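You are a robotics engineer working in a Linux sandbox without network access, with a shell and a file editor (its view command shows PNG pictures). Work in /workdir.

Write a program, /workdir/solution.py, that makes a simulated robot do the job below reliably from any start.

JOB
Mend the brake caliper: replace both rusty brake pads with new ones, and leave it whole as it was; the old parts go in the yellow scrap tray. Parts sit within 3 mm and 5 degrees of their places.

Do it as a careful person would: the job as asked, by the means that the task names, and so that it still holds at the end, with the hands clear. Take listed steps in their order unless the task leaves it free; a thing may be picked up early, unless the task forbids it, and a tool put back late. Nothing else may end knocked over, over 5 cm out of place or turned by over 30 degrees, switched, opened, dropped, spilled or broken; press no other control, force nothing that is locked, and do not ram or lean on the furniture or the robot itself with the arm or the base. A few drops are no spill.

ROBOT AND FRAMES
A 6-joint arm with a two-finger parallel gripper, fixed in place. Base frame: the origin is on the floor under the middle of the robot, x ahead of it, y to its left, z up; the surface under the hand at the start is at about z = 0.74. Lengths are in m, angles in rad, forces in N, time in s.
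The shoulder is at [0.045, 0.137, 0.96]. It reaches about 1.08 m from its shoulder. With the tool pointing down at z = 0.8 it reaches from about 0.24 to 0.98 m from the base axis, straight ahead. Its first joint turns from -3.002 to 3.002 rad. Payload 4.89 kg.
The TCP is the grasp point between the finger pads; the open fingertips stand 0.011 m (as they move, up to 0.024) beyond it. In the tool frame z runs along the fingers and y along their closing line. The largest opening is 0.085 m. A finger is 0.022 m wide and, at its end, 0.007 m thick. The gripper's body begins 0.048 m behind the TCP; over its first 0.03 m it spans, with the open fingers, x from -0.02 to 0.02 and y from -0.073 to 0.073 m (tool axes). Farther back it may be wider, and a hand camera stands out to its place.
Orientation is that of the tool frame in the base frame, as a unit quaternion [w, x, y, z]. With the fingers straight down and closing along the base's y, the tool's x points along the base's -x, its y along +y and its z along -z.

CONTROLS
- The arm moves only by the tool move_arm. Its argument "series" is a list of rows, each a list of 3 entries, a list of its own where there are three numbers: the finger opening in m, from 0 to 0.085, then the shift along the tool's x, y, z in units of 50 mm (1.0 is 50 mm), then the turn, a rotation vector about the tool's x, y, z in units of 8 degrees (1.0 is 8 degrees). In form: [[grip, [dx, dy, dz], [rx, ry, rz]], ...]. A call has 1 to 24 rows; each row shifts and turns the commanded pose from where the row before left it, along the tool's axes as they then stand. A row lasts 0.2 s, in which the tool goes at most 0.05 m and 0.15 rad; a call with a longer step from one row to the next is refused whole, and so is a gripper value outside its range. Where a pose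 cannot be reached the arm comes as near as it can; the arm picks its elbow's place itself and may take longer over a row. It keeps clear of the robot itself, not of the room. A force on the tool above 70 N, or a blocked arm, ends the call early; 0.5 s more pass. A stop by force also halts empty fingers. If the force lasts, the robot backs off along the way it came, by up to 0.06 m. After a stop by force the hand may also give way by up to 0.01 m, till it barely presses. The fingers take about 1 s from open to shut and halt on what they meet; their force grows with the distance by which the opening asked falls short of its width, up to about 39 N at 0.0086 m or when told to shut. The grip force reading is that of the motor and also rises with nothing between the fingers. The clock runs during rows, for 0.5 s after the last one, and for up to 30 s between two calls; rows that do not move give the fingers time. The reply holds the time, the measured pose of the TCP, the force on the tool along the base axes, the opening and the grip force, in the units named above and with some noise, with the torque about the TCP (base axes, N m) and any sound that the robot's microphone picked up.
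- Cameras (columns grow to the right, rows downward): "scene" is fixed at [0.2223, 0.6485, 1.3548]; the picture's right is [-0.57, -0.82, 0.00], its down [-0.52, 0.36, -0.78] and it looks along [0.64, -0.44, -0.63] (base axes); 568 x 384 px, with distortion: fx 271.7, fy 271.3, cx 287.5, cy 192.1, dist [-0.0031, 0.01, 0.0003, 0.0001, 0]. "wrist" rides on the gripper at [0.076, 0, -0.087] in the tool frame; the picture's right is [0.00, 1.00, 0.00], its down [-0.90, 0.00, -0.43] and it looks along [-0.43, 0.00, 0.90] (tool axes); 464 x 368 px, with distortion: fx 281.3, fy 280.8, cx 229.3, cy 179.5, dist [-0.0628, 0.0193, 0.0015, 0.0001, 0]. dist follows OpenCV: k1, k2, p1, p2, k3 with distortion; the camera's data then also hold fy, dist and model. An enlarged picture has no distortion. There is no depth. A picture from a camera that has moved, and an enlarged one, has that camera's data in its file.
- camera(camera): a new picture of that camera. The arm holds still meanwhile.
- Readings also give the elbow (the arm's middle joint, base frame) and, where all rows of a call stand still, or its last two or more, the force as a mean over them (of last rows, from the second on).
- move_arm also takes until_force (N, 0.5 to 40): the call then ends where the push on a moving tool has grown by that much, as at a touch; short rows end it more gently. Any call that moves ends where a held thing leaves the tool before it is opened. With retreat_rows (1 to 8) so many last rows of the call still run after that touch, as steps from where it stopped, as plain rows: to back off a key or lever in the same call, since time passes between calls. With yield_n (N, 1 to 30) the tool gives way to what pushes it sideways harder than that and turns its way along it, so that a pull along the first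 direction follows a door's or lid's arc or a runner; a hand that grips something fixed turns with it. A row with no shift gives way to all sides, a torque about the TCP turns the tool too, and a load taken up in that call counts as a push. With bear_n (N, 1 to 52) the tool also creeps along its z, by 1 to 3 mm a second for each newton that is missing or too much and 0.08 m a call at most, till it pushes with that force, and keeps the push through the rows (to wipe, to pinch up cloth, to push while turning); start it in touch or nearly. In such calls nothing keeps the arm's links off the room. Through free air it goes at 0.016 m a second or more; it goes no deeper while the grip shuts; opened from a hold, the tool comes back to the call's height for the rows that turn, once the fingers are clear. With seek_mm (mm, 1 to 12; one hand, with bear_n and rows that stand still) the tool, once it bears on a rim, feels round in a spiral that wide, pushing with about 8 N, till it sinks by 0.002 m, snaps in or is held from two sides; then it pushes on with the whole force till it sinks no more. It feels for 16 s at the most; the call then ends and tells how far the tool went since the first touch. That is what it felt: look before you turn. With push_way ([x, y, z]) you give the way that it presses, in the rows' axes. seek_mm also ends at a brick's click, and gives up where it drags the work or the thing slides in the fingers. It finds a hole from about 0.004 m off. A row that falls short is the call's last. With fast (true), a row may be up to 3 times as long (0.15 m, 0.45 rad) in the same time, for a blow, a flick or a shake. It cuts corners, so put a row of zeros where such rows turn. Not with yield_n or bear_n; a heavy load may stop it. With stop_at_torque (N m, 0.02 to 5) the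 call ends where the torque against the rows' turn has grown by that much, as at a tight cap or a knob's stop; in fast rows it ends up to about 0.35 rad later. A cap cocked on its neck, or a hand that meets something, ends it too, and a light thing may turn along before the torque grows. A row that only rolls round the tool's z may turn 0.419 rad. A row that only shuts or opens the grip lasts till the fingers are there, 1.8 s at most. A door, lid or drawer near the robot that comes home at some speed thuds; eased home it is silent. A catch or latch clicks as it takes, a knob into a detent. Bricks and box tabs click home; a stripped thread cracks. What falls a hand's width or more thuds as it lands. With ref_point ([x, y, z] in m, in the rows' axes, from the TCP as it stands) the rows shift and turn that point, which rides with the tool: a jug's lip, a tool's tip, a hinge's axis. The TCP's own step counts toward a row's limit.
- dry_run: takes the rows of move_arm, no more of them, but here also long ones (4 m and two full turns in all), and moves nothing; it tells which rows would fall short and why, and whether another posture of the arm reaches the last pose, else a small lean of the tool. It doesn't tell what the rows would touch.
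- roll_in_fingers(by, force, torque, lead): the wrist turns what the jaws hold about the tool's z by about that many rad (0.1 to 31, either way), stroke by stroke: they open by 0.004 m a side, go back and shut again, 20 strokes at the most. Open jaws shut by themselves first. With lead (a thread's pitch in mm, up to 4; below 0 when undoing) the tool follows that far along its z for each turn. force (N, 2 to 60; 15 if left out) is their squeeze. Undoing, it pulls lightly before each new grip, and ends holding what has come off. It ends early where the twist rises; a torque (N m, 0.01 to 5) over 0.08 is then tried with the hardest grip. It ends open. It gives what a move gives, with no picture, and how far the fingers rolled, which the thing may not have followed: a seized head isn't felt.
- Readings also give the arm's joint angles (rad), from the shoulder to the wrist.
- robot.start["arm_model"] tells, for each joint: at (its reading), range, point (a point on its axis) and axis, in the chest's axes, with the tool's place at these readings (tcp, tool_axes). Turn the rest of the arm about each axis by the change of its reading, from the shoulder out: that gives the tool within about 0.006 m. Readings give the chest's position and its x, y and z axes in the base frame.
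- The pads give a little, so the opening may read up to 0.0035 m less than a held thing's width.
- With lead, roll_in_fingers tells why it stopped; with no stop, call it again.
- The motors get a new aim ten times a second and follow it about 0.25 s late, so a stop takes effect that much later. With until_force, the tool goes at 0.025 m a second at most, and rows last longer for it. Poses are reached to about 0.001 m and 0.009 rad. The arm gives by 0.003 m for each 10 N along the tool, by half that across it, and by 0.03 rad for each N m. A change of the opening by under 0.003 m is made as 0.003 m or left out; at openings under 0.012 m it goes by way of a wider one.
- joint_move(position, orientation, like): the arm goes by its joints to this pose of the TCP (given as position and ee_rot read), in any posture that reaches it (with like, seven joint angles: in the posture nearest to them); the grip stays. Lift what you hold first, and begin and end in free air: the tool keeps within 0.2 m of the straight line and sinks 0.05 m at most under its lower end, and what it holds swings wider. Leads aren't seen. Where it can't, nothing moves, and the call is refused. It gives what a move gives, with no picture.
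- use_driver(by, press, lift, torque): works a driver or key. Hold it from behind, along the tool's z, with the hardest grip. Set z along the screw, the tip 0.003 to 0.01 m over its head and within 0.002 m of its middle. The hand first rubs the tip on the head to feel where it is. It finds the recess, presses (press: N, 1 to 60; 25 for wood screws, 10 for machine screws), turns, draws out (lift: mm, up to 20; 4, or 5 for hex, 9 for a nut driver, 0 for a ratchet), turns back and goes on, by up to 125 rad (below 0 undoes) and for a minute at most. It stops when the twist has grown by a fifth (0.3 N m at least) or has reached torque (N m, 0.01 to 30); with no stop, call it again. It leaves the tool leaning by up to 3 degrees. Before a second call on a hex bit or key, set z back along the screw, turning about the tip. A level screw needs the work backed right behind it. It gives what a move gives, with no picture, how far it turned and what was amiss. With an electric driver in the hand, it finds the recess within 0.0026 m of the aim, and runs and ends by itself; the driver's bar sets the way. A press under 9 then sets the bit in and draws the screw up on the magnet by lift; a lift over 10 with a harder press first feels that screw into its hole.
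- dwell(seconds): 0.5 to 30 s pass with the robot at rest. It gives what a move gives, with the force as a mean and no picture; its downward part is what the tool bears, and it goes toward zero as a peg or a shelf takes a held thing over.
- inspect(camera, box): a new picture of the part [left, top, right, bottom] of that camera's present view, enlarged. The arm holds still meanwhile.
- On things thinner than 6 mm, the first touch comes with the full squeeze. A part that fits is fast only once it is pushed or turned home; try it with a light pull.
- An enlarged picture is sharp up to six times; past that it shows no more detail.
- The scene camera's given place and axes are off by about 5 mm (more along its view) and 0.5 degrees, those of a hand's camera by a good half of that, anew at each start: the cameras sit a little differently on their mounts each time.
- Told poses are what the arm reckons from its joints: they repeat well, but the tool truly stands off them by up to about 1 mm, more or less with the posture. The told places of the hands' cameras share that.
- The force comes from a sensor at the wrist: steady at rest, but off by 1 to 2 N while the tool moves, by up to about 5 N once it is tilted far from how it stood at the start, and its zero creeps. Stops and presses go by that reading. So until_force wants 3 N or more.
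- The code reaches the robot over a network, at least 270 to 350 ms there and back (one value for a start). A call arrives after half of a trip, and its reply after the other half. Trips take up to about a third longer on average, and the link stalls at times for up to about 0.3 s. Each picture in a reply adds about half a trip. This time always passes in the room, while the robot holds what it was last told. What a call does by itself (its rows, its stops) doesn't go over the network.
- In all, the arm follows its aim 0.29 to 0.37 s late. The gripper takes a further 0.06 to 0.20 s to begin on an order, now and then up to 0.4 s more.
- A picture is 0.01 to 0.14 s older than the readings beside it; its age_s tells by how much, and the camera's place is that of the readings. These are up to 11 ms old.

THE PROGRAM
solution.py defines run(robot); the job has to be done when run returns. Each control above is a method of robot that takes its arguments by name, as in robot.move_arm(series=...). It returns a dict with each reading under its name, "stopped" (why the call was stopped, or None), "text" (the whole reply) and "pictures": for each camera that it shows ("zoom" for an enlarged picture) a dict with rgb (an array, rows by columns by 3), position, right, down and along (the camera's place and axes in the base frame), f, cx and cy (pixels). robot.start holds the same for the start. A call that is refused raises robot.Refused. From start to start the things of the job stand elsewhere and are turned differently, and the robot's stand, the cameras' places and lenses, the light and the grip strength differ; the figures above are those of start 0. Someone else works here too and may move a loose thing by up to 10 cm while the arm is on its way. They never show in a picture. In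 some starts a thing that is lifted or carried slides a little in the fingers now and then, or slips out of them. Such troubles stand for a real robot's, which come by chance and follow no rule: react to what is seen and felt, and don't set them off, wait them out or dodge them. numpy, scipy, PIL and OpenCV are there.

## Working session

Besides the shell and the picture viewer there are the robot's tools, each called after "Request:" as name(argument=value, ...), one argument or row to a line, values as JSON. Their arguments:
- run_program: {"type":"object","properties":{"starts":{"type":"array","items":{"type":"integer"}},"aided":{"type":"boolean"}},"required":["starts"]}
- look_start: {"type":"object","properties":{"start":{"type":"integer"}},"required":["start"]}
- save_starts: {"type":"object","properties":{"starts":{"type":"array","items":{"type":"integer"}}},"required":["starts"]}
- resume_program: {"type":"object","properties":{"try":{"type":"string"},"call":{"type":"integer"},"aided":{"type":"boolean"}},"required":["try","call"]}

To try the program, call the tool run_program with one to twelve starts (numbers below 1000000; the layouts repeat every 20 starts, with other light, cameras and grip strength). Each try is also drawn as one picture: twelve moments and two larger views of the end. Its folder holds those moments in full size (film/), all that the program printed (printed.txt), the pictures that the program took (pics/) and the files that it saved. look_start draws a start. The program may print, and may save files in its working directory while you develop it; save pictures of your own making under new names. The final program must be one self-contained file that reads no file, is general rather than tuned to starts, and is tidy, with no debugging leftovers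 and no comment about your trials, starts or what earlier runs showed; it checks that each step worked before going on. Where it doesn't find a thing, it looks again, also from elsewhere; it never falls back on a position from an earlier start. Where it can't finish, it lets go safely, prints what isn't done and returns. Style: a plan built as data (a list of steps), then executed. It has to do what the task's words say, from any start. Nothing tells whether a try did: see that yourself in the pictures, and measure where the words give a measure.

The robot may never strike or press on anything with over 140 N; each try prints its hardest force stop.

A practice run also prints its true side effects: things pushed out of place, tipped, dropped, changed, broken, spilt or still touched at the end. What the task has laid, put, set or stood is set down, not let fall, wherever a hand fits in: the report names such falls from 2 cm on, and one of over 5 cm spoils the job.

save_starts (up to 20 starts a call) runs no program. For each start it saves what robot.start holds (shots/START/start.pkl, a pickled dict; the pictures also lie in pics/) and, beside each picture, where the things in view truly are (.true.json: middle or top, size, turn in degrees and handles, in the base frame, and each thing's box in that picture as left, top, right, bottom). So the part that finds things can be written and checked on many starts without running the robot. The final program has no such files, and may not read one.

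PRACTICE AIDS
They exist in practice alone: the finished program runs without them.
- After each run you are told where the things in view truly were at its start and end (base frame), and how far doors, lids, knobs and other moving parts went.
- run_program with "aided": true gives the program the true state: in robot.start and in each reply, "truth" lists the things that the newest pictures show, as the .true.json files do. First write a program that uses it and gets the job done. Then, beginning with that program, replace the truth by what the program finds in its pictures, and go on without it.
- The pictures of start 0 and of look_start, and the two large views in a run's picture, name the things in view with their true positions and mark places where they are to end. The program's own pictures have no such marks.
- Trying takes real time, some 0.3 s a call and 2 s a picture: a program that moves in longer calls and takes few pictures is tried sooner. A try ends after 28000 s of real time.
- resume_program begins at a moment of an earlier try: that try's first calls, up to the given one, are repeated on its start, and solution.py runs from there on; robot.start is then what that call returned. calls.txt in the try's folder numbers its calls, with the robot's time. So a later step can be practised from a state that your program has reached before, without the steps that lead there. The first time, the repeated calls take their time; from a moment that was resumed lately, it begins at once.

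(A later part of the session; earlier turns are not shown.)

```bash
cd /workdir && cat src/30_vision.py
```

```text
# ---------------------------------------------------------------- pictures

class Lens:
    """What is learnt about a camera: its colour cast, and how it truly sits against its told place."""

    def __init__(self):
        self.gain = np.ones(3)
        self.correction = np.eye(4)

    def balance(self, view):
        pixels = view.image[::4, ::4].reshape(-1, 3)
        top = pixels.max(1)
        plain = pixels[(top > 60) & (top < 240) & (pixels.min(1) > 0.65 * top)]
        if len(plain) > 100:
            self.gain = 1 / np.median(plain / plain.mean(1, keepdims=True), axis=0)


def told_pose(picture):
    axes = np.c_[picture['right'], picture['down'], picture['along']]
    return pose(picture['position'], Rotation.from_matrix(axes).as_matrix())


class View:
    """An undistorted picture with its camera; `hand` is the gripper's shape and pose in it."""

    def __init__(self, picture, lens, hand=None):
        self.lens, self.hand, self.told = lens, hand, told_pose(picture)
        self.focal = np.array([picture['f'], picture.get('fy', picture['f'])])
        self.centre = np.array([picture['cx'], picture['cy']])
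        rgb = np.ascontiguousarray(picture['rgb'])
        if picture.get('dist') is not None:
            matrix = np.array([[self.focal[0], 0, self.centre[0]], [0, self.focal[1], self.centre[1]], Z])
            maps = cv2.initUndistortRectifyMap(matrix, np.array(picture['dist'], float), None, matrix,
                                               rgb.shape[1::-1], cv2.CV_32FC1)
            rgb = cv2.remap(rgb, *maps, cv2.INTER_CUBIC, borderMode=cv2.BORDER_REPLICATE)
        self.image = cv2.GaussianBlur(rgb.astype(np.float32), (0, 0), 0.7)
        self.size = np.array(rgb.shape[1::-1])

    @property
    def pose(self):
        return self.told @ self.lens.correction

    def pixels(self, points):
        """Where points in the camera's frame show."""
        return points[..., :2] / np.maximum(points[..., 2:], 0.01) * self.focal + self.centre

    def project(self, points):
        return self.pixels(apply(inverse(self.pose), points))

    def contains(self, pixels, border=3):
        return ((pixels > border) & (pixels < self.size - 1 - border)).all(-1)

    def rays(self, pixels):
        slopes = (np.asarray(pixels, float) - self.centre) / self.focal
        return unit(np.concatenate([slopes, np.ones_like(slopes[..., :1])], -1) @ self.pose[:3, :3].T)

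    def on_level(self, pixels, height):
        rays, eye = self.rays(pixels), self.pose[:3, 3]
        return eye + rays * (height - eye[2]) / np.minimum(rays[..., 2:], -1e-3)

    def hidden(self, points, screens, swell=0.4 * MM):
        """Which points lie behind the hand or one of the screens (shapes with poses)."""
        result = np.zeros(len(points), bool)
        eye = self.pose[:3, 3]
        rays = unit(points - eye)
        for shape, frame in screens:
            miss = np.linalg.norm(np.cross(rays, apply(frame, shape.middle) - eye), axis=1)
            index = np.flatnonzero(~result & (miss < shape.radius))
            if len(index):
                back = inverse(frame)
                toward = points[index] - 2 * MM * rays[index]
                result[index] = shape.hides(apply(back, eye), apply(back, toward), swell)
        return result

    def sample(self, maps, layer, pixels):
        column, row = np.moveaxis(np.clip(pixels + 0.5, 0, self.size - 1).astype(int), -1, 0)
        return maps[layer, row, column]

    def shows(self, pixels):
        return self.sample(self.open_field[None], 0, pixels)

    def outside(self, screens):
        """A mask of the pixels that are neither on the border nor covered by a screen."""
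        mask = np.pad(np.ones(self.size[::-1] - 4, np.uint8), 2)
        for shape, frame in screens:
            for solid in shape.solids:
                corners = apply(inverse(self.pose) @ frame, solid.corners)
                if corners[:, 2].min() > 0.01:
                    cv2.fillConvexPoly(mask, cv2.convexHull(np.int32(self.pixels(corners))), 0)
        return mask

    @cached_property
    def open_field(self):
        return self.outside(self.screens(()))

    def without(self, screens):
        """The same view with the screens blanked out."""
        result = copy.copy(self)
        result.open_field = self.open_field & cv2.erode(self.outside(screens), np.ones((7, 7), np.uint8))
        return result

    def in_hand(self):
        """The same view in the tool's frame."""
        result = copy.copy(self)
        result.told, result.hand = inverse(self.hand[1]) @ self.told, (self.hand[0], np.eye(4))
        return result

    def screens(self, others):
        return list(others) + ([self.hand] if self.hand else [])

    @cached_property
    def colours(self):
        """A mask for each colour of the models."""
        hue, saturation, value = cv2.split(cv2.cvtColor(self.image * self.lens.gain.astype(np.float32),
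                                                        cv2.COLOR_RGB2HSV))
        vivid = (saturation > 0.3) & (saturation * value > 12)
        return np.stack([np.ones_like(vivid), vivid & ((hue > 335) | (hue < 11)),
                         vivid & (hue >= 11) & (hue < 35), vivid & (hue >= 35) & (hue < 70),
                         vivid & (hue > 200) & (hue < 245) & (saturation > 0.36),
                         ~vivid, ~vivid & (value < 95), ~vivid & (value > 45)])

    def lit(self, pixels):
        """From 0 to 1, whether there is light enough around the pixels to make anything out."""
        return np.clip(self.sample(self.brightness[None], 0, pixels) / 20 - 1, 0.1, 1)

    @cached_property
    def brightness(self):
        return cv2.dilate(self.image.max(2), np.ones((5, 5), np.uint8))

    @cached_property
    def edge_distances(self):
        """For each of eight edge directions, how many pixels it is to the next edge like that."""
        smooth = cv2.GaussianBlur(16 * np.sqrt(self.image + 8), (0, 0), 0.8)
        across, down = cv2.Sobel(smooth, cv2.CV_32F, 1, 0), cv2.Sobel(smooth, cv2.CV_32F, 0, 1)
        channel = (across ** 2 + down ** 2).argmax(2)[..., None]
        across, down = (np.take_along_axis(slope, channel, 2)[..., 0] for slope in (across, down))
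        edges = cv2.Canny(np.int16(4 * across), np.int16(4 * down), 45, 90, L2gradient=True) > 0
        sector = np.arctan2(down, across) * 8 / np.pi
        alike = [edges & (np.abs((sector - k + 4) % 8 - 4) < 1) for k in range(8)]
        return np.stack([cv2.distanceTransform(np.uint8(~mask), cv2.DIST_L2, 3) for mask in alike]).clip(0, 999)

    def on_edges(self, points, tangents, tolerance):
        """How well edge samples in the camera's frame lie on edges, and how a mm along each shows."""
        pixels = self.pixels(points)
        along = self.pixels(points + MM * tangents) - pixels
        sector = np.rint(np.arctan2(-along[..., 0], along[..., 1]) * 8 / np.pi).astype(int) % 8
        width = np.maximum(1, tolerance * self.focal[0] / np.maximum(points[..., 2], 0.05))
        closeness = 1 / (1 + (self.sample(self.edge_distances, sector, pixels) / width) ** 2)
        return (closeness - 0.3) * self.shows(pixels), along

    def on_colours(self, points, colours):
        """How well points in the camera's frame show in their colours."""
        pixels = self.pixels(points)
        return (self.sample(self.colours, colours, pixels) - 0.5) * TELLING[colours] * self.shows(pixels)

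    def edge_offsets(self, pixels, normals, reach):
        """How far along each normal the likeliest edge lies, and how strong that edge is."""
        steps = np.arange(-np.ceil(reach) - 1, np.ceil(reach) + 1.1, 0.5)
        profile = 0
        for aside in (-1.5, 0, 1.5):
            line = (pixels + aside * normals[:, ::-1] * (1, -1))[:, None] + steps[:, None] * normals[:, None]
            profile += cv2.remap(self.image, line.astype(np.float32), None, cv2.INTER_CUBIC,
                                 borderMode=cv2.BORDER_REPLICATE) / 3
        slope = np.sqrt(((profile[:, 2:] - profile[:, :-2]) ** 2).mean(2))
        before, here, after = slope[:, :-2], slope[:, 1:-1], slope[:, 2:]
        merit = np.sqrt(here) * np.exp(-(steps[2:-2] / reach) ** 2) * ((here >= before) & (here > after) & (here > 1.5))
        at = np.arange(len(pixels)), merit.argmax(1)
        bend = np.minimum(before[at] - 2 * here[at] + after[at], -1e-6)
        offsets = steps[2:-2][at[1]] + 0.25 * np.clip((before[at] - after[at]) / bend, -1, 1)
        return offsets, here[at] * (merit[at] > 0)

    def blobs(self, colour, height, smallest, largest, join=5):
        """The patches of a colour, as points on a level, that cover an area between the given ones."""
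        mask = self.colours[colour] & self.open_field
        joined = cv2.morphologyEx(mask, cv2.MORPH_CLOSE, np.ones((join, join), np.uint8))
        _, _, stats, middles = cv2.connectedComponentsWithStats(joined)
        points = self.on_level(middles[1:], height)
        depth = apply(inverse(self.pose), points)[:, 2]
        areas = stats[1:, cv2.CC_STAT_AREA] * (depth / self.focal[0]) ** 2
        return [points[k] for k in np.argsort(-areas) if smallest < areas[k] < largest]


# ---------------------------------------------------------------- fitting models to pictures

class EdgeMatch:
    """The edges of a shape in a view, each sample paired with an edge of the picture nearby."""

    def __init__(self, view, shape, frame, screens, reach):
        relative = inverse(view.pose) @ frame
        index = shape.edges_seen(inverse(relative)[:3, 3])
        self.whole = shape.lengths[index].sum()
        index = index[view.contains(view.pixels(apply(relative, shape.points[index])))]
        self.index = index = index[~view.hidden(apply(frame, shape.points[index]), screens)]
        points = apply(relative, shape.points[index])
        self.pixels = view.pixels(points)
        along = view.pixels(points + 0.1 * MM * shape.tangents[index] @ relative[:3, :3].T) - self.pixels
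        self.normals = normals = unit(along)[:, ::-1] * (1, -1)
        scale = view.focal[0] / max(np.median(points[:, 2]), 0.05) if len(index) else 1.0
        self.noise = np.hypot(0.45, 0.15 * MM * scale)
        self.reach = max(2.5, reach * scale)
        self.offsets, strength = view.edge_offsets(self.pixels, normals, self.reach) if len(index) else np.zeros((2, 0))
        self.shares = shape.lengths[index] * np.minimum(1, np.linalg.norm(along, axis=1) / (0.1 * MM * scale))
        self.clarity = np.minimum(1, strength / 5)
        slope = normals * view.focal / points[:, 2:]
        slope = np.c_[slope, -(slope * points[:, :2]).sum(1) / points[:, 2]]
        in_room = slope @ view.pose[:3, :3].T
        self.by_pose = np.c_[in_room, np.cross(shape.points[index] @ frame[:3, :3].T, in_room)]
        self.by_lens = -np.c_[slope, np.cross(points, slope)]

    @property
    def weights(self):
        width = max(self.noise, self.reach / 3)
        return 0.2 * self.shares * self.clarity / (1 + (self.offsets / width) ** 2) ** 2 / width ** 2

    @property
    def found(self):
        """How much of each sample is there in the picture."""
        return self.shares * np.minimum(1, 2 * self.clarity) * np.exp(-(self.offsets / self.noise) ** 2 / 8)


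RANDOM = np.random.default_rng(0)
TELLING = np.array([0, 1, 1, 1, 1, 0.7, 0.7, 0.3])
FREE = np.array([0.02, 0.02, 0.02, 0.3, 0.3, 0.3])
ADRIFT = np.array([0.02, 0.02, 0.02, 0.02, 0.02, 0.05])
SNUG = np.array([0.001, 0.001, 0.001, 0.02, 0.02, 0.02])
PINCHED = np.array([0.02, 0.0005, 0.02, 0.005, 0.3, 0.005])
UPRIGHT = np.array([0.02, 0.02, 0.001, 0.002, 0.002, 0.3])


def refine(shape, start, views, screens=(), slack=FREE):
    """The pose near `start` that best lays the shape's edges on those of the views."""
    frame = start
    for reach in (3, 2, 2, 1.2, 1.2, 0.8, 0.8):
        stiffness, pull = np.diag(slack ** -2.0), -difference(frame, start) / slack ** 2
        for view in views:
            match = EdgeMatch(view, shape, frame, view.screens(screens), reach * MM)
            weighted = match.by_pose.T * match.weights
            stiffness, pull = stiffness + weighted @ match.by_pose, pull + weighted @ match.offsets
        frame = nudged(frame, np.linalg.solve(stiffness, pull))
    return frame


class Sighting:
    """A pose of a shape, and how well the views bear it out; a `loose` one must not lie inside others."""

    def __init__(self, shape, frame, views, screens=(), loose=False):
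        self.pose = frame
        whole = shown = found = painted = alike = 1e-6
        points, _, colours = shape.surface
        for view in views:
            match = EdgeMatch(view, shape, frame, view.screens(screens), 0.8 * MM)
            lit = view.lit(match.pixels)
            whole, shown, found = whole + match.whole, shown + match.shares @ lit, found + match.found @ lit
            index, facing = shape.surface_seen(apply(inverse(frame), view.pose[:3, 3]))
            places = apply(frame, points[index])
            pixels = view.project(places)
            facing = facing * view.lit(pixels) * (view.contains(pixels) & ~view.hidden(places, view.screens(screens)))
            painted += facing.sum()
            alike += facing @ view.sample(view.colours, colours[index], pixels)
        self.in_sight, self.edges, self.colour = shown / whole, found / shown, alike / painted
        self.merit = shown * (self.edges + self.colour - 1.2)
        self.sure = self.in_sight > 0.15 and self.edges > 0.55 and self.colour > 0.6
        if loose:
            gaps = [gap_between(shape, frame, *screen, MM) for screen in screens]
            sunk = max(0, -min(apply(frame, shape.corners)[:, 2].min() - BENCH_Z + 2 * MM, 0, *gaps) - shape.sinks)
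            self.merit = min(self.merit, self.merit / (1 + sunk / (2 * MM)))
            self.sure &= sunk < 1.5 * MM


def likeness(shape, frames, view, tolerance):
    """How well each of many poses fits the view's edges and colours, roughly; zero where it is out of sight."""
    relative = inverse(view.pose) @ frames
    back, origins = relative[:, :3, :3].swapaxes(1, 2), relative[:, None, :3, 3]
    middles = shape.middle @ back + origins[:, 0]
    aspect = ((back @ middles[..., None])[..., 0] @ DIRECTIONS.T).argmin(1)
    edges, faces = (table[aspect] for table in shape.aspects)
    points, _, colours = shape.surface
    outline, _ = view.on_edges(shape.points[edges] @ back + origins, shape.tangents[edges] @ back, tolerance)
    return outline.mean(1) + view.on_colours(points[faces] @ back + origins, colours[faces]).mean(1)


def scattered(shape, frames, distance, count, slack):
    """For each pose, itself and others around it."""
    change = RANDOM.normal(size=(len(frames), count, 6)) * distance * slack / FREE
    change[:, 0] = 0
    spins = Rotation.from_rotvec(change[..., 3:].reshape(-1, 3) * 1.5 / shape.radius).as_matrix()
    result = np.repeat(frames, count, axis=0)
    middles = result[:, :3, :3] @ shape.middle + result[:, :3, 3] + change[..., :3].reshape(-1, 3)
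    result[:, :3, :3] = spins @ result[:, :3, :3]
    result[:, :3, 3] = middles - result[:, :3, :3] @ shape.middle
    return result


def guesses(shape, place, spread, count, upright):
    """Poses around a place: upright on the bench, or else in any way that the shape can lie or lean."""
    spins = Rotation.from_rotvec(RANDOM.uniform(-np.pi, np.pi, (count, 1)) * Z).as_matrix()
    raised = np.zeros(count)
    if not upright:
        spins = spins @ RANDOM.choice(shape.rests, count)[:, :3, :3]
        spins[::3] = Rotation.random(len(spins[::3]), RANDOM).as_matrix()
        raised[::2] = RANDOM.uniform(0, max(place[2] - BENCH_Z, 0), len(raised[::2]))
    frames = np.tile(np.eye(4), (count, 1, 1))
    frames[:, :3, :3] = spins
    frames[:, :3, 3] = place + RANDOM.uniform(-spread, spread, (count, 3)) - spins @ shape.middle
    frames[:, 2, 3] = BENCH_Z + raised - (spins[:, 2] @ shape.corners.T).min(1)
    return frames


def climb(shape, frames, views, screens, slack):
    """The best sighting that is reached from any of many poses, by ever smaller random steps."""
    def scores(tolerance):
        return sum(likeness(shape, frames, view, tolerance) for view in views)

    size = shape.radius / 50
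    score = scores(5 * size)
    for step, keep in ((5, 200), (4, 150), (3, 100), (2.5, 70), (2, 50), (1.5, 30), (1, 20), (0.7, 15), (0.4, 15)):
        tries = 1500 // keep + 5
        frames = scattered(shape, frames[np.argsort(-score)[:keep]], 0.7 * step * size, tries, slack)
        score = scores(step * size).reshape(keep, tries)
        frames, score = frames[np.arange(keep) * tries + score.argmax(1)], score.max(1)
    distinct = []
    for frame in frames[np.argsort(-score)]:
        if len(distinct) < 3 and not any(near(frame, other, 5 * size, 15 * DEG) for other in distinct):
            distinct.append(frame)
    return best_fit(shape, distinct, views, screens, slack)


def best_fit(shape, starts, views, screens=(), slack=FREE):
    fits = (refine(shape, start, views, screens, slack) for start in starts)
    return max((Sighting(shape, frame, views, screens, slack is FREE) for frame in fits), key=lambda sighting: sighting.merit)


def search(shape, place, spread, views, screens=(), upright=False, count=6000):
    """The best sighting of a shape within about `spread` of a place."""
    slack = UPRIGHT if upright else FREE
    best = climb(shape, guesses(shape, place, spread, count, upright), views, screens, slack)
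    return best_fit(shape, [best.pose @ twin for twin in shape.twins], views, screens, slack)


def fit_between_fingers(shape, expected, view):
    """The pose of a held shape in the tool's frame that explains the most of the picture."""
    def merits(frames, tolerance):
        relative = inverse(view.pose) @ frames
        back, origins = relative[:, :3, :3].swapaxes(1, 2), relative[:, None, :3, 3]
        outline, along = view.on_edges(shape.points[edges] @ back + origins, shape.tangents[edges] @ back, tolerance)
        lengths = shape.lengths[edges] * np.linalg.norm(along * (K1, 1), axis=-1)
        places = points[faces] @ back + origins
        areas = np.maximum(0, -(places * (normals[faces] @ back)).sum(-1)) / places[..., 2] ** 3
        slid = np.sqrt(((shape.corners @ (frames - start)[:, :3, :3].swapaxes(1, 2)
                         + (frames - start)[:, None, :3, 3]) ** 2).sum(-1).mean(-1))
        return ((outline * lengths).sum(1) / lengths[0].sum() - K2 * slid
                + K3 * (view.on_colours(places, colours[faces]) * areas).sum(1) / areas[0].sum())

    slack = PINCHED * (1, 1, 1, 30 if shape is PIN else 1, 1, 1)
    start = refine(shape, expected, [view], (), slack * (0.05, 1, 0.05, 1, 0.05, 1))
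    eye = apply(inverse(start), view.pose[:3, 3])
    edges, (faces, _), (points, normals, colours) = shape.edges_seen(eye), shape.surface_seen(eye), shape.surface
    frames = start[None]
    for step, tries, keep in ((5, 3000, 100), (2, 15, 60), (1.5, 20, 40), (1, 25, 20), (0.5, 40, 10), (0.3, 50, 1)):
        frames = np.array([start, *scattered(shape, frames, step * MM, tries, slack)])
        frames = frames[np.argsort(-merits(frames, max(K4, 0.4 * step) * MM))[:keep]]
    return frames[0]


K1, K2, K3, K4 = 4, 8, 1, 0.4


def calibrate(lens, shape, start, views, screens):
    """Fit the hand camera's mount, and with it the pose of a shape on the bench seen from several sides."""
    slopes, offsets = [0.02 * np.eye(5)], [np.zeros(5)]
    for view in views:
        seen = climb(shape, scattered(shape, start[None], 6 * MM, 2000, ADRIFT), [view], screens, ADRIFT)
        if seen.sure:
            slopes.append(np.c_[X, Y, -view.pose[:3, :3]])
            offsets.append(apply(seen.pose, shape.middle) - apply(start, shape.middle))
    step = np.linalg.lstsq(np.vstack(slopes), np.concatenate(offsets), rcond=None)[0]
    frame, lens.correction = shift(*step[:2]) @ start, lens.correction @ shift(*step[2:])
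    slack = np.r_[UPRIGHT * (1, 1, 0.3, 1, 1, 1), 0.002, 0.002, 0.006, [0.3 * DEG] * 3]
    for reach in (2, 1.5, 1.5, 1.2, 1, 1, 0.8, 0.8, 0.6, 0.6):
        stiffness = np.diag(slack ** -2.0)
        pull = -np.r_[difference(frame, start), difference(lens.correction, np.eye(4))] / slack ** 2
        for view in views:
            match = EdgeMatch(view, shape, frame, view.screens(screens), reach * MM)
            slopes = np.c_[match.by_pose, match.by_lens]
            weighted = slopes.T * match.weights * 0.3
            stiffness, pull = stiffness + weighted @ slopes, pull + weighted @ match.offsets
        step = np.linalg.solve(stiffness, pull)
        frame, lens.correction = nudged(frame, step[:6]), lens.correction @ nudged(np.eye(4), step[6:])
    return frame
```

```bash
cd /workdir && cat src/40_arm.py src/50_bench.py
```

```text
# ---------------------------------------------------------------- the arm and its cameras

DOWN = turn(Y, np.pi)
SHOULDER = np.array([0.06, 0, 0.96])
WRIST_LENGTH, WRIST_OFFSET, WRIST_LINK = 0.242, 0.134, 0.1
NEAREST, FARTHEST = 0.165, 0.808
MOST_TILT = 56 * DEG
CEILING = BENCH_Z + 0.28
GIVE = 0.33 * MM


def wrist_angles(tools):
    """The turn of the first joint, and the pitch, sway and roll of the wrist, for one or many tool poses."""
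    x, y, _ = (tools[..., :3, 3] - WRIST_LENGTH * tools[..., :3, 2] - SHOULDER).T
    first = (np.arctan2(y, x) - np.arcsin(np.minimum(1, WRIST_OFFSET / np.hypot(x, y))))[..., None]
    rest = Rotation.from_rotvec(-first * Z) * Rotation.from_matrix((tools @ DOWN)[..., :3, :3])
    return np.concatenate([first, rest.as_euler('YXZ')], -1)


def wrist_joints(tool):
    """The middles of the two joint housings between the wrist and the forearm."""
    first, pitch, _, _ = wrist_angles(tool)
    frame = pose(apply(tool, -WRIST_LENGTH * Z)) @ turn(Z, first) @ turn(Y, pitch)
    return apply(frame, [(-WRIST_LINK, 0, 0), (-WRIST_LINK, -WRIST_OFFSET, 0)])


def wrist_reach(tools):
    """How far ahead of the shoulder the forearm ends, and how far it could at that height."""
    x, y, z = (tools[..., :3, 3] - WRIST_LENGTH * tools[..., :3, 2] - SHOULDER).T
    first, pitch, _, _ = wrist_angles(tools).T
    ahead = x * np.cos(first) + y * np.sin(first) - WRIST_LINK * np.cos(pitch)
    return ahead, np.sqrt(FARTHEST ** 2 - (z + WRIST_LINK * np.sin(pitch)) ** 2)


def within_reach(tool):
    """The tool pose, moved toward the robot or away from it as far as the elbow needs."""
    ahead, most = wrist_reach(tool)
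    if NEAREST <= ahead <= most:
        return tool
    return pose(apply(turn(Z, wrist_angles(tool)[0]), (np.clip(ahead, NEAREST, most) - ahead) * X)) @ tool


def strain(tools):
    """How awkward each of many tool poses is; infinite for those that are not to be used."""
    _, pitch, _, roll = wrist_angles(tools).T
    tilt = np.arccos(np.clip(-tools[:, 2, 2], -1, 1))
    cost = (tilt / (45 * DEG)) ** 2 + 0.5 * (pitch / (45 * DEG)) ** 2 + 0.5 * (roll / (150 * DEG)) ** 2
    ahead, most = wrist_reach(tools)
    leeway = np.minimum(ahead - NEAREST, most - ahead)
    cost += 20 * np.maximum(0, 0.04 - leeway)
    return np.where((tilt < MOST_TILT) & (np.abs(roll) < 166 * DEG) & (leeway > 0), cost, np.inf)


def way(start, end, step, swivel=0.13):
    """Tool poses along a straight line, turning the way that keeps the wrist within its range."""
    def blend(share):
        first, *rest = angles[0] + share * (angles[1] - angles[0])
        rotation = Rotation.from_rotvec(first * Z) * Rotation.from_euler('YXZ', rest)
        return within_reach(pose(start[:3, 3] + share * (end - start)[:3, 3], rotation.as_matrix()) @ DOWN)

    angles = wrist_angles(np.array([start, end]))
    count = int(max(apart(start, end)[0] / step, np.abs(angles[1] - angles[0])[3] / swivel / 2)) + 1
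    while True:
        poses = [blend(k / count) for k in range(count + 1)]
        longest = np.max([np.divide(apart(a, b), (step, swivel)) for a, b in zip(poses, poses[1:])])
        if longest <= 1:
            return poses[1:]
        count = int(count * longest) + 1


class Arm:
    """Moves by absolute poses. `aim` is the commanded pose, `pose` the measured one."""

    def __init__(self, robot):
        self.robot, self.sounds = robot, ''
        self.read(robot.start)
        self.aim, self.grip = self.pose, OPEN

    def read(self, reply):
        w, x, y, z = reply['ee_rot']
        self.pose = pose(reply['position'], Rotation.from_quat([x, y, z, w]).as_matrix())
        self.width = reply['grip_width']
        self.sounds += str(reply.get('heard') or '')

    def rows(self, poses):
        changes = (difference(inverse(a) @ b, np.eye(4)) for a, b in zip([self.aim, *poses], poses))
        return [[float(self.grip), (change[:3] / 0.05).tolist(), (change[3:] / (8 * DEG)).tolist()]
                for change in np.round(list(changes), 7)]

    def reaches(self, *targets):
        if not np.isfinite(strain(np.array(targets))).all():
            return False
        poses = [self.aim]
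        for target in targets:
            poses += way(poses[-1], target, 0.5, 1.5)
        return 'fall short' not in self.robot.dry_run(series=self.rows(poses[1:]))['text']

    def move(self, *targets, step=0.045, **options):
        """Go through the targets and come to rest; tells whether a touch ended the move."""
        poses = [self.aim]
        for target in targets:
            poses += way(poses[-1], target, step)
        return self.follow(poses[1:] + 2 * poses[-1:], **options)

    def follow(self, poses, **options):
        for first in range(0, len(poses), 24):
            stretch = poses[first:first + 24]
            reply = self.robot.move_arm(series=self.rows(stretch), **options)
            self.read(reply)
            stopped = reply['stopped'] or ''
            if 'as much as was asked' in stopped:
                line = unit(stretch[-1][:3, 3] - self.aim[:3, 3])
                last = min([self.aim, *stretch], key=lambda tool: np.dot(apart(tool, self.pose), (1, 0.1)))
                self.aim = pose(line * (line @ (self.pose - last)[:3, 3])) @ last
                return True
            if stopped or 'out of reach' in reply['text']:
                self.aim = self.pose
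                raise Setback(stopped.split(';')[0] or 'a pose was out of reach')
            self.aim = stretch[-1]
        return False

    def settle(self, *targets, step=0.045):
        """Move, and then take out what the arm is off by."""
        self.move(*targets, step=step)
        for _ in range(3):
            if near(self.pose, targets[-1], 0.5 * MM, 0.3 * DEG):
                return
            self.aim = nudged(targets[-1], 0.7 * difference(self.pose, targets[-1]))
            self.move(targets[-1])

    def jaws(self, opening):
        self.grip = opening
        self.follow(3 * [self.aim])


class Eyes:
    """Takes pictures, and returns them as views."""

    def __init__(self, robot, arm):
        self.robot, self.arm = robot, arm
        self.lens, self.scene_lens = Lens(), Lens()
        self.frame = View(robot.camera(camera='wrist')['pictures']['wrist'], self.lens)
        self.lens.balance(self.frame)
        self.mounts = [inverse(arm.pose) @ self.frame.told]
        self.mount = self.mounts[0]

    def scene(self):
        view = View(self.robot.camera(camera='scene')['pictures']['scene'], self.scene_lens)
        self.scene_lens.balance(view)
        return view

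    def from_hand(self, picture):
        told = told_pose(picture)
        self.mounts.append(inverse(self.arm.pose) @ told)
        self.mount = nudged(self.mount, np.median([difference(mount, self.mount) for mount in self.mounts], axis=0))
        return View(picture, self.lens, (hand_shape(round(self.arm.width, 3), True), told @ inverse(self.mount)))

    def wide(self):
        return self.from_hand(self.robot.camera(camera='wrist')['pictures']['wrist'])

    def close_up(self, points, margin=0.012):
        """An enlarged view of the points."""
        seen = apply(inverse(self.arm.pose @ self.mount @ self.lens.correction), points)
        size = self.frame.size
        pixels = np.clip(self.frame.pixels(seen), 0, size)
        extent = np.ptp(pixels, axis=0) + 2 * margin * self.frame.focal / seen[:, 2].mean()
        half = size / 2 * np.clip((extent / size).max(), 1 / 6, 0.95)
        middle = np.clip((pixels.min(0) + pixels.max(0)) / 2, half, size - half)
        corners = np.rint(np.r_[middle - half, middle + half]).astype(int).tolist()
        return self.from_hand(self.robot.inspect(camera='wrist', box=corners)['pictures']['zoom'])

    def facing(self, point, yaw, distance):
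        """The pose of the downward tool whose camera looks at the point."""
        tool = turn(Z, yaw) @ DOWN
        return pose(point - apply(tool @ self.mount, distance * Z)) @ tool


# ---------------------------------------------------------------- what is on the bench

class Thing:
    """Something on the bench. Its pose is None while it is not found, or in the hand."""

    def __init__(self, name, shape, berth=0.0, kind=None, seat=None):
        self.name, self.shape, self.berth, self.kind, self.seat = name, shape, berth, kind, seat
        self.pose, self.latched = None, False

    @property
    def middle(self):
        return apply(self.pose, self.shape.middle)


class Bench:
    """Finds the things, and moves the hand among them. `load` is the held shape with its pose in the hand."""

    def __init__(self, arm, eyes):
        self.arm, self.eyes = arm, eyes
        self.caliper, self.tray = Thing('caliper', CALIPER), Thing('tray', TRAY, 1 * MM)
        self.stand, self.leaflet = Thing('stand', STAND, 1 * MM), Thing('leaflet', LEAFLET, 15 * MM)
        self.parts = {name: Thing(name, kind.shape, 0, kind, seat) for name, (kind, seat) in PARTS.items()}
        self.load = None

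    def known(self, *without):
        things = [self.caliper, self.tray, self.stand, self.leaflet, *self.parts.values()]
        return [thing for thing in things if thing.pose is not None and thing not in without]

    def screens(self, *without):
        return [(thing.shape, thing.pose) for thing in self.known(*without)]

    def room_for(self, shape, frame, *without):
        """The clearance between a shape and the things."""
        return min([gap_between(shape, frame, thing.shape, thing.pose, 0.03 + thing.berth) - thing.berth
                    for thing in self.known(*without)], default=0.03)

    def room_around(self, points, *without):
        """The clearance between each point and the things."""
        return np.min([np.ones(len(points))] + [thing.shape.distance(apply(inverse(thing.pose), points)) - thing.berth
                                                for thing in self.known(*without)], axis=0)

    def room(self, tool, opening, *without):
        """The clearance of the hand and the wrist from the things, and from the bench."""
        hand, joints = hand_shape(round(opening, 3)), wrist_joints(tool)
        return (min(self.room_for(hand, tool, *without), self.room_around(joints, *without).min() - 0.08),
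                min(apply(tool, hand.corners)[:, 2].min(), joints[:, 2].min() - 0.09) - BENCH_Z)

    def headroom(self, tool):
        """The clearance of the hand as it is, with its load."""
        if self.load is None:
            return min(self.room(tool, max(self.arm.width, self.arm.grip)))
        shape, frame = self.load[0], tool @ self.load[1]
        return min(*self.room(tool, self.arm.width), self.room_for(shape, frame),
                   apply(frame, shape.corners)[:, 2].min() - BENCH_Z)

    def route(self, target):
        """Waypoints to the target: up as far as is needed, across, and down."""
        ends = self.arm.aim, target
        height = max(end[2, 3] for end in ends)
        while True:
            corners = [shift(z=height - end[2, 3]) @ end for end in ends]
            if height >= CEILING or all(self.headroom(tool) > 0.018 for tool in way(*corners, 0.025, 0.25)):
                return [*corners, target]
            height += 0.015

    def look_at(self, shape, frame, distance, part=None, used=()):
        """Aim the hand's camera at a shape, from a side that shows it well and is not among those used."""
        def cost(tool):
            eye = apply(tool, self.eyes.mount[:3, 3])
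            hidden = np.any([np.zeros(len(points), bool)]
                            + [other.hides(apply(inverse(place), eye), apply(inverse(place), points), -MM)
                               for other, place in self.screens(part)], axis=0)
            twist = abs(wrist_angles(tool)[3] - wrist_angles(self.arm.aim)[3])
            repeats = sum(apart(tool, other)[1] < 80 * DEG for other in used)
            return strain(tool[None])[0] + 3 * hidden.mean() + 0.2 * twist + 3 * repeats

        self.arm.grip = OPEN
        points, middle = apply(frame, shape.points[::5]), apply(frame, shape.middle)
        for extra in (0, 0.06, 0.12):
            tools = [self.eyes.facing(middle, yaw * DEG, distance + extra) for yaw in range(0, 360, 30)]
            for tool in sorted((tool for tool in tools if np.isfinite(strain(tool[None]))), key=cost):
                if self.headroom(tool) > 0.02 and self.arm.reaches(tool):
                    self.arm.move(*self.route(tool))
                    return True
        return False

    def overviews(self, centre, stations):
        """Wide views around a place; a station is how far ahead and to the left, from which yaw and distance."""
        ahead = heading(centre if self.caliper.pose is None else self.caliper.pose[:3, 0])
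        if self.load is None:
            self.arm.grip = OPEN
        for forward, left, yaw, distance in stations:
            point = apply(shift(*centre[:2], BENCH_Z) @ turn(Z, ahead), (forward, left, 0))
            tool = self.eyes.facing(point, ahead + yaw * DEG, distance)
            if self.headroom(tool) > 0.02 and self.arm.reaches(tool):
                self.arm.move(*self.route(tool))
                yield self.eyes.wide()

    def find_caliper(self):
        def sightings(view):
            places = [place for place in view.blobs(RED, BENCH_Z + 0.05, 0.0005, 0.04)
                      if 0.3 < np.hypot(*place[:2]) < 1.05]
            found = [search(CALIPER, place, 0.04, [view], upright=True, count=3000) for place in places[:4]]
            return sorted((each for each in found if each.edges + each.colour > 1.1), key=lambda each: -each.merit)

        sweep = (view for angle in (0, 35, 70, -35, -70)
                 for view in self.overviews(apply(turn(Z, angle * DEG), 0.55 * X), [(0, 0, 0, 0.42)]))
        for view in itertools.chain([self.eyes.scene()], sweep):
            for rough in sightings(view):
                for closer in self.overviews(rough.pose[:3, 3], [(-0.04, 0, 0, 0.41)]):
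                    self.eyes.lens.balance(closer)
                    seen = search(CALIPER, rough.pose[:3, 3], 0.05, [closer], upright=True, count=3000)
                    seen = climb(CALIPER, scattered(CALIPER, seen.pose[None], 5 * MM, 1000, ADRIFT), [closer], (), ADRIFT)
                    if seen.sure:
                        return self.measure_caliper(seen.pose)
        raise Impasse('the caliper is nowhere to be seen')

    def measure_caliper(self, rough):
        """Look from several sides, which also tells how the hand's camera sits."""
        yaw = heading(rough[:3, 0] * np.sign(rough[:2, 0] @ rough[:2, 3]))
        frame = shift(*rough[:2, 3], BENCH_Z) @ turn(Z, yaw)
        middle, views = apply(frame, 0.06 * Z), []
        for side, lean in ((0, 0), (90, 0), (0, 20), (-90, 0)):
            tool = self.eyes.facing(middle, yaw + side * DEG, 0.23)
            tool = pose(middle) @ turn(frame[:3, 1], lean * DEG) @ pose(-middle) @ tool
            if self.arm.reaches(tool):
                self.arm.move(*self.route(tool))
                views.append(self.eyes.close_up(middle[None], 0.075))
        fitted = [part for part in self.parts.values() if part.kind is not NEW_KIND]
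        frame = calibrate(self.eyes.lens, CALIPER, frame, views, [(part.shape, frame @ part.seat) for part in fitted])
        if not Sighting(CALIPER, frame, views).sure:
            raise Setback('the caliper could not be measured')
        self.caliper.pose = max((frame, frame @ turn(Z, np.pi)), key=lambda each: sum(
            Sighting(PIN, each @ part.seat, views, [(CALIPER, each)]).merit for part in fitted if part.kind is PIN_KIND))
        for part in fitted:
            part.pose = self.caliper.pose @ part.seat

    def survey(self):
        self.find_caliper()
        centre = self.caliper.middle
        views = list(self.overviews(centre, WHOLE_BENCH[:3]))
        scene = self.eyes.scene()
        for thing, spread, seen_in in ((self.leaflet, 0.4, [*views, scene]), (self.stand, 0.35, views)):
            blanked = [view.without(self.screens()) for view in seen_in]
            seen = search(thing.shape, centre, spread, blanked, self.screens(), upright=True, count=30000)
            thing.pose = seen.pose if seen.edges > 0.45 else None
        self.find_tray(itertools.chain(views, self.overviews(centre, WHOLE_BENCH[3:])))
        pads = [part for part in self.parts.values() if part.kind is NEW_KIND]
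        for pad in pads:
            self.locate(pad, views)
        for pad, frame in zip(pads, sorted((pad.pose for pad in pads), key=lambda each: -each[2, 2])):
            pad.pose = frame

    def find_tray(self, views):
        for view in views:
            for place in view.blobs(YELLOW, BENCH_Z, 0.008, 0.06):
                seen = search(TRAY, place, 0.08, [view], self.screens(self.tray), upright=True, count=3000)
                if seen.in_sight > 0.45 and seen.edges > 0.45 and seen.colour > 0.75:
                    self.tray.pose = shift(*seen.pose[:2, 3], BENCH_Z) @ turn(Z, heading(seen.pose[:3, 0]))
                    return
        raise Impasse('the scrap tray is nowhere to be seen')

    def clues(self, part, views):
        """Poses where the part may be: where it was left, then what ever wider looks suggest."""
        if part.pose is None:
            views = itertools.chain(views, self.overviews(self.caliper.middle, WHOLE_BENCH[3:]))
        else:
            yield part.pose
            views = itertools.chain(self.overviews(part.middle, CLOSE_BY), self.overviews(self.caliper.middle, WHOLE_BENCH))
        for view in views:
            found = [search(part.shape, place, spread, [blanked], self.screens(part), count=count)
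                     for blanked, place, spread, count in self.leads(part, view)]
            yield from (each.pose for each in sorted(found, key=lambda each: -each.merit) if each.merit > 0)

    def leads(self, part, view):
        """Where to search a wide view: at unexplained patches of the part's colour, or else all over it."""
        on_top = self.caliper.pose[:3, 3] + 0.1 * Z
        if part.kind.colour == STEEL:
            return [(view.without(self.screens(part, self.tray)), view.on_level(view.size / 2, BENCH_Z + 0.01), 0.17, 60000),
                    (view.without(self.screens(part, self.caliper)), on_top, 0.07, 20000)]
        blanked = view.without([(thing.shape, thing.pose) for thing in self.known(part) if thing is self.leaflet
                                or any(solid.colour == part.kind.colour for solid in thing.shape.solids)])
        leads = []
        for place in blanked.blobs(part.kind.colour, BENCH_Z + 0.02, 0.0001, 0.012)[:3]:
            if view.hidden(place[None], [(CALIPER, self.caliper.pose)])[0]:
                place = view.on_level(view.project(place), on_top[2])
            leads.append((blanked, place, 0.03, 6000))
        return leads

    def taken(self, part, frame):
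        middle = apply(frame, part.shape.middle)
        return any(np.linalg.norm(other.middle - middle) < 0.006 for other in self.known(part))

    def examine(self, part, frame):
        """The part's pose as seen from two or three sides, if it is at about the given one."""
        shape, screens = part.shape, self.screens(part)
        seats = [self.caliper.pose @ seat for kind, seat in PARTS.values() if kind is part.kind]
        seats = [seat for seat in seats if apart(seat, frame)[0] < 0.1 and not self.taken(part, seat)]
        views, used = [], []
        while len(views) < 3 and self.look_at(shape, frame, 0.23, part, used):
            used.append(self.arm.aim)
            views.append(self.eyes.close_up(apply(frame, shape.corners), 0.02))
            seen = best_fit(shape, [frame @ twin for twin in shape.twins] + seats, views, screens)
            if not seen.sure or seen.edges < 0.7:
                seen = max(seen, search(shape, apply(frame, shape.middle), 0.03, views, screens), key=lambda each: each.merit)
            frame = seen.pose
            if self.taken(part, frame) or seen.edges + seen.colour < 1.1:
                return None
            if seen.sure and len(views) > 1:
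                return shift(z=max(0, BENCH_Z - apply(frame, shape.corners)[:, 2].min())) @ frame
        return None

    def locate(self, part, views=()):
        for clue in self.clues(part, views):
            frame = self.examine(part, clue)
            if frame is not None:
                part.pose = min((frame @ same for same in part.kind.alike), key=lambda each: apart(each, clue)[1])
                return
        raise Impasse(f'the {part.name} is nowhere to be seen')

    def free_spots(self, part, start, barred):
        """A few roomy places on the bench before the caliper, the best first."""
        grid = itertools.product(np.arange(-0.21, -0.05, 0.02), np.arange(-0.36, 0.37, 0.02), [0])
        spots = apply(self.caliper.pose, list(grid))
        room = self.room_around(spots, part) - part.shape.radius
        cost = (np.linalg.norm(spots - start, axis=1) + 6 * np.maximum(0, 0.05 - room) + 5 * (room < 0.01)
                + 5 * np.maximum(0, np.abs(np.hypot(spots[:, 0], spots[:, 1]) - 0.64) - 0.13))
        chosen = []
        for spot in spots[np.argsort(cost)]:
            if len(chosen) < 4 and all(np.linalg.norm((spot - other)[:2]) > 0.07 for other in chosen + barred):
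                chosen.append(spot)
        return chosen

    def looks_bare(self, shape, frame, colour):
        """Whether a new picture shows nothing but a surface of that colour where the load is to be laid."""
        view = self.eyes.wide()
        view = view.without([(self.load[0], view.hand[1] @ self.load[1]), *self.screens(self.tray)])
        points = apply(frame, shape.surface[0][::5])
        points[:, 2] = points[:, 2].min()
        pixels = view.project(points)
        shown = view.shows(pixels) & ~view.hidden(points, self.screens(), -MM)
        return np.mean(shown & ~view.sample(view.colours, colour, pixels)) < 0.15


WHOLE_BENCH = [(-0.07, 0.26, 0, 0.4), (-0.07, -0.02, 0, 0.4), (-0.07, -0.3, 0, 0.4), (0.03, -0.3, 90, 0.4),
               (0.03, -0.1, 90, 0.4), (0.03, 0.1, -90, 0.4), (0.03, 0.3, -90, 0.4), (-0.22, 0.2, 0, 0.4),
               (-0.22, -0.2, 0, 0.4), (0, -0.42, -45, 0.4), (0, 0.42, 45, 0.4)]
CLOSE_BY = [(0.02, 0, 0, 0.3), (0, 0.02, 100, 0.3), (0, -0.02, -100, 0.3)]
```

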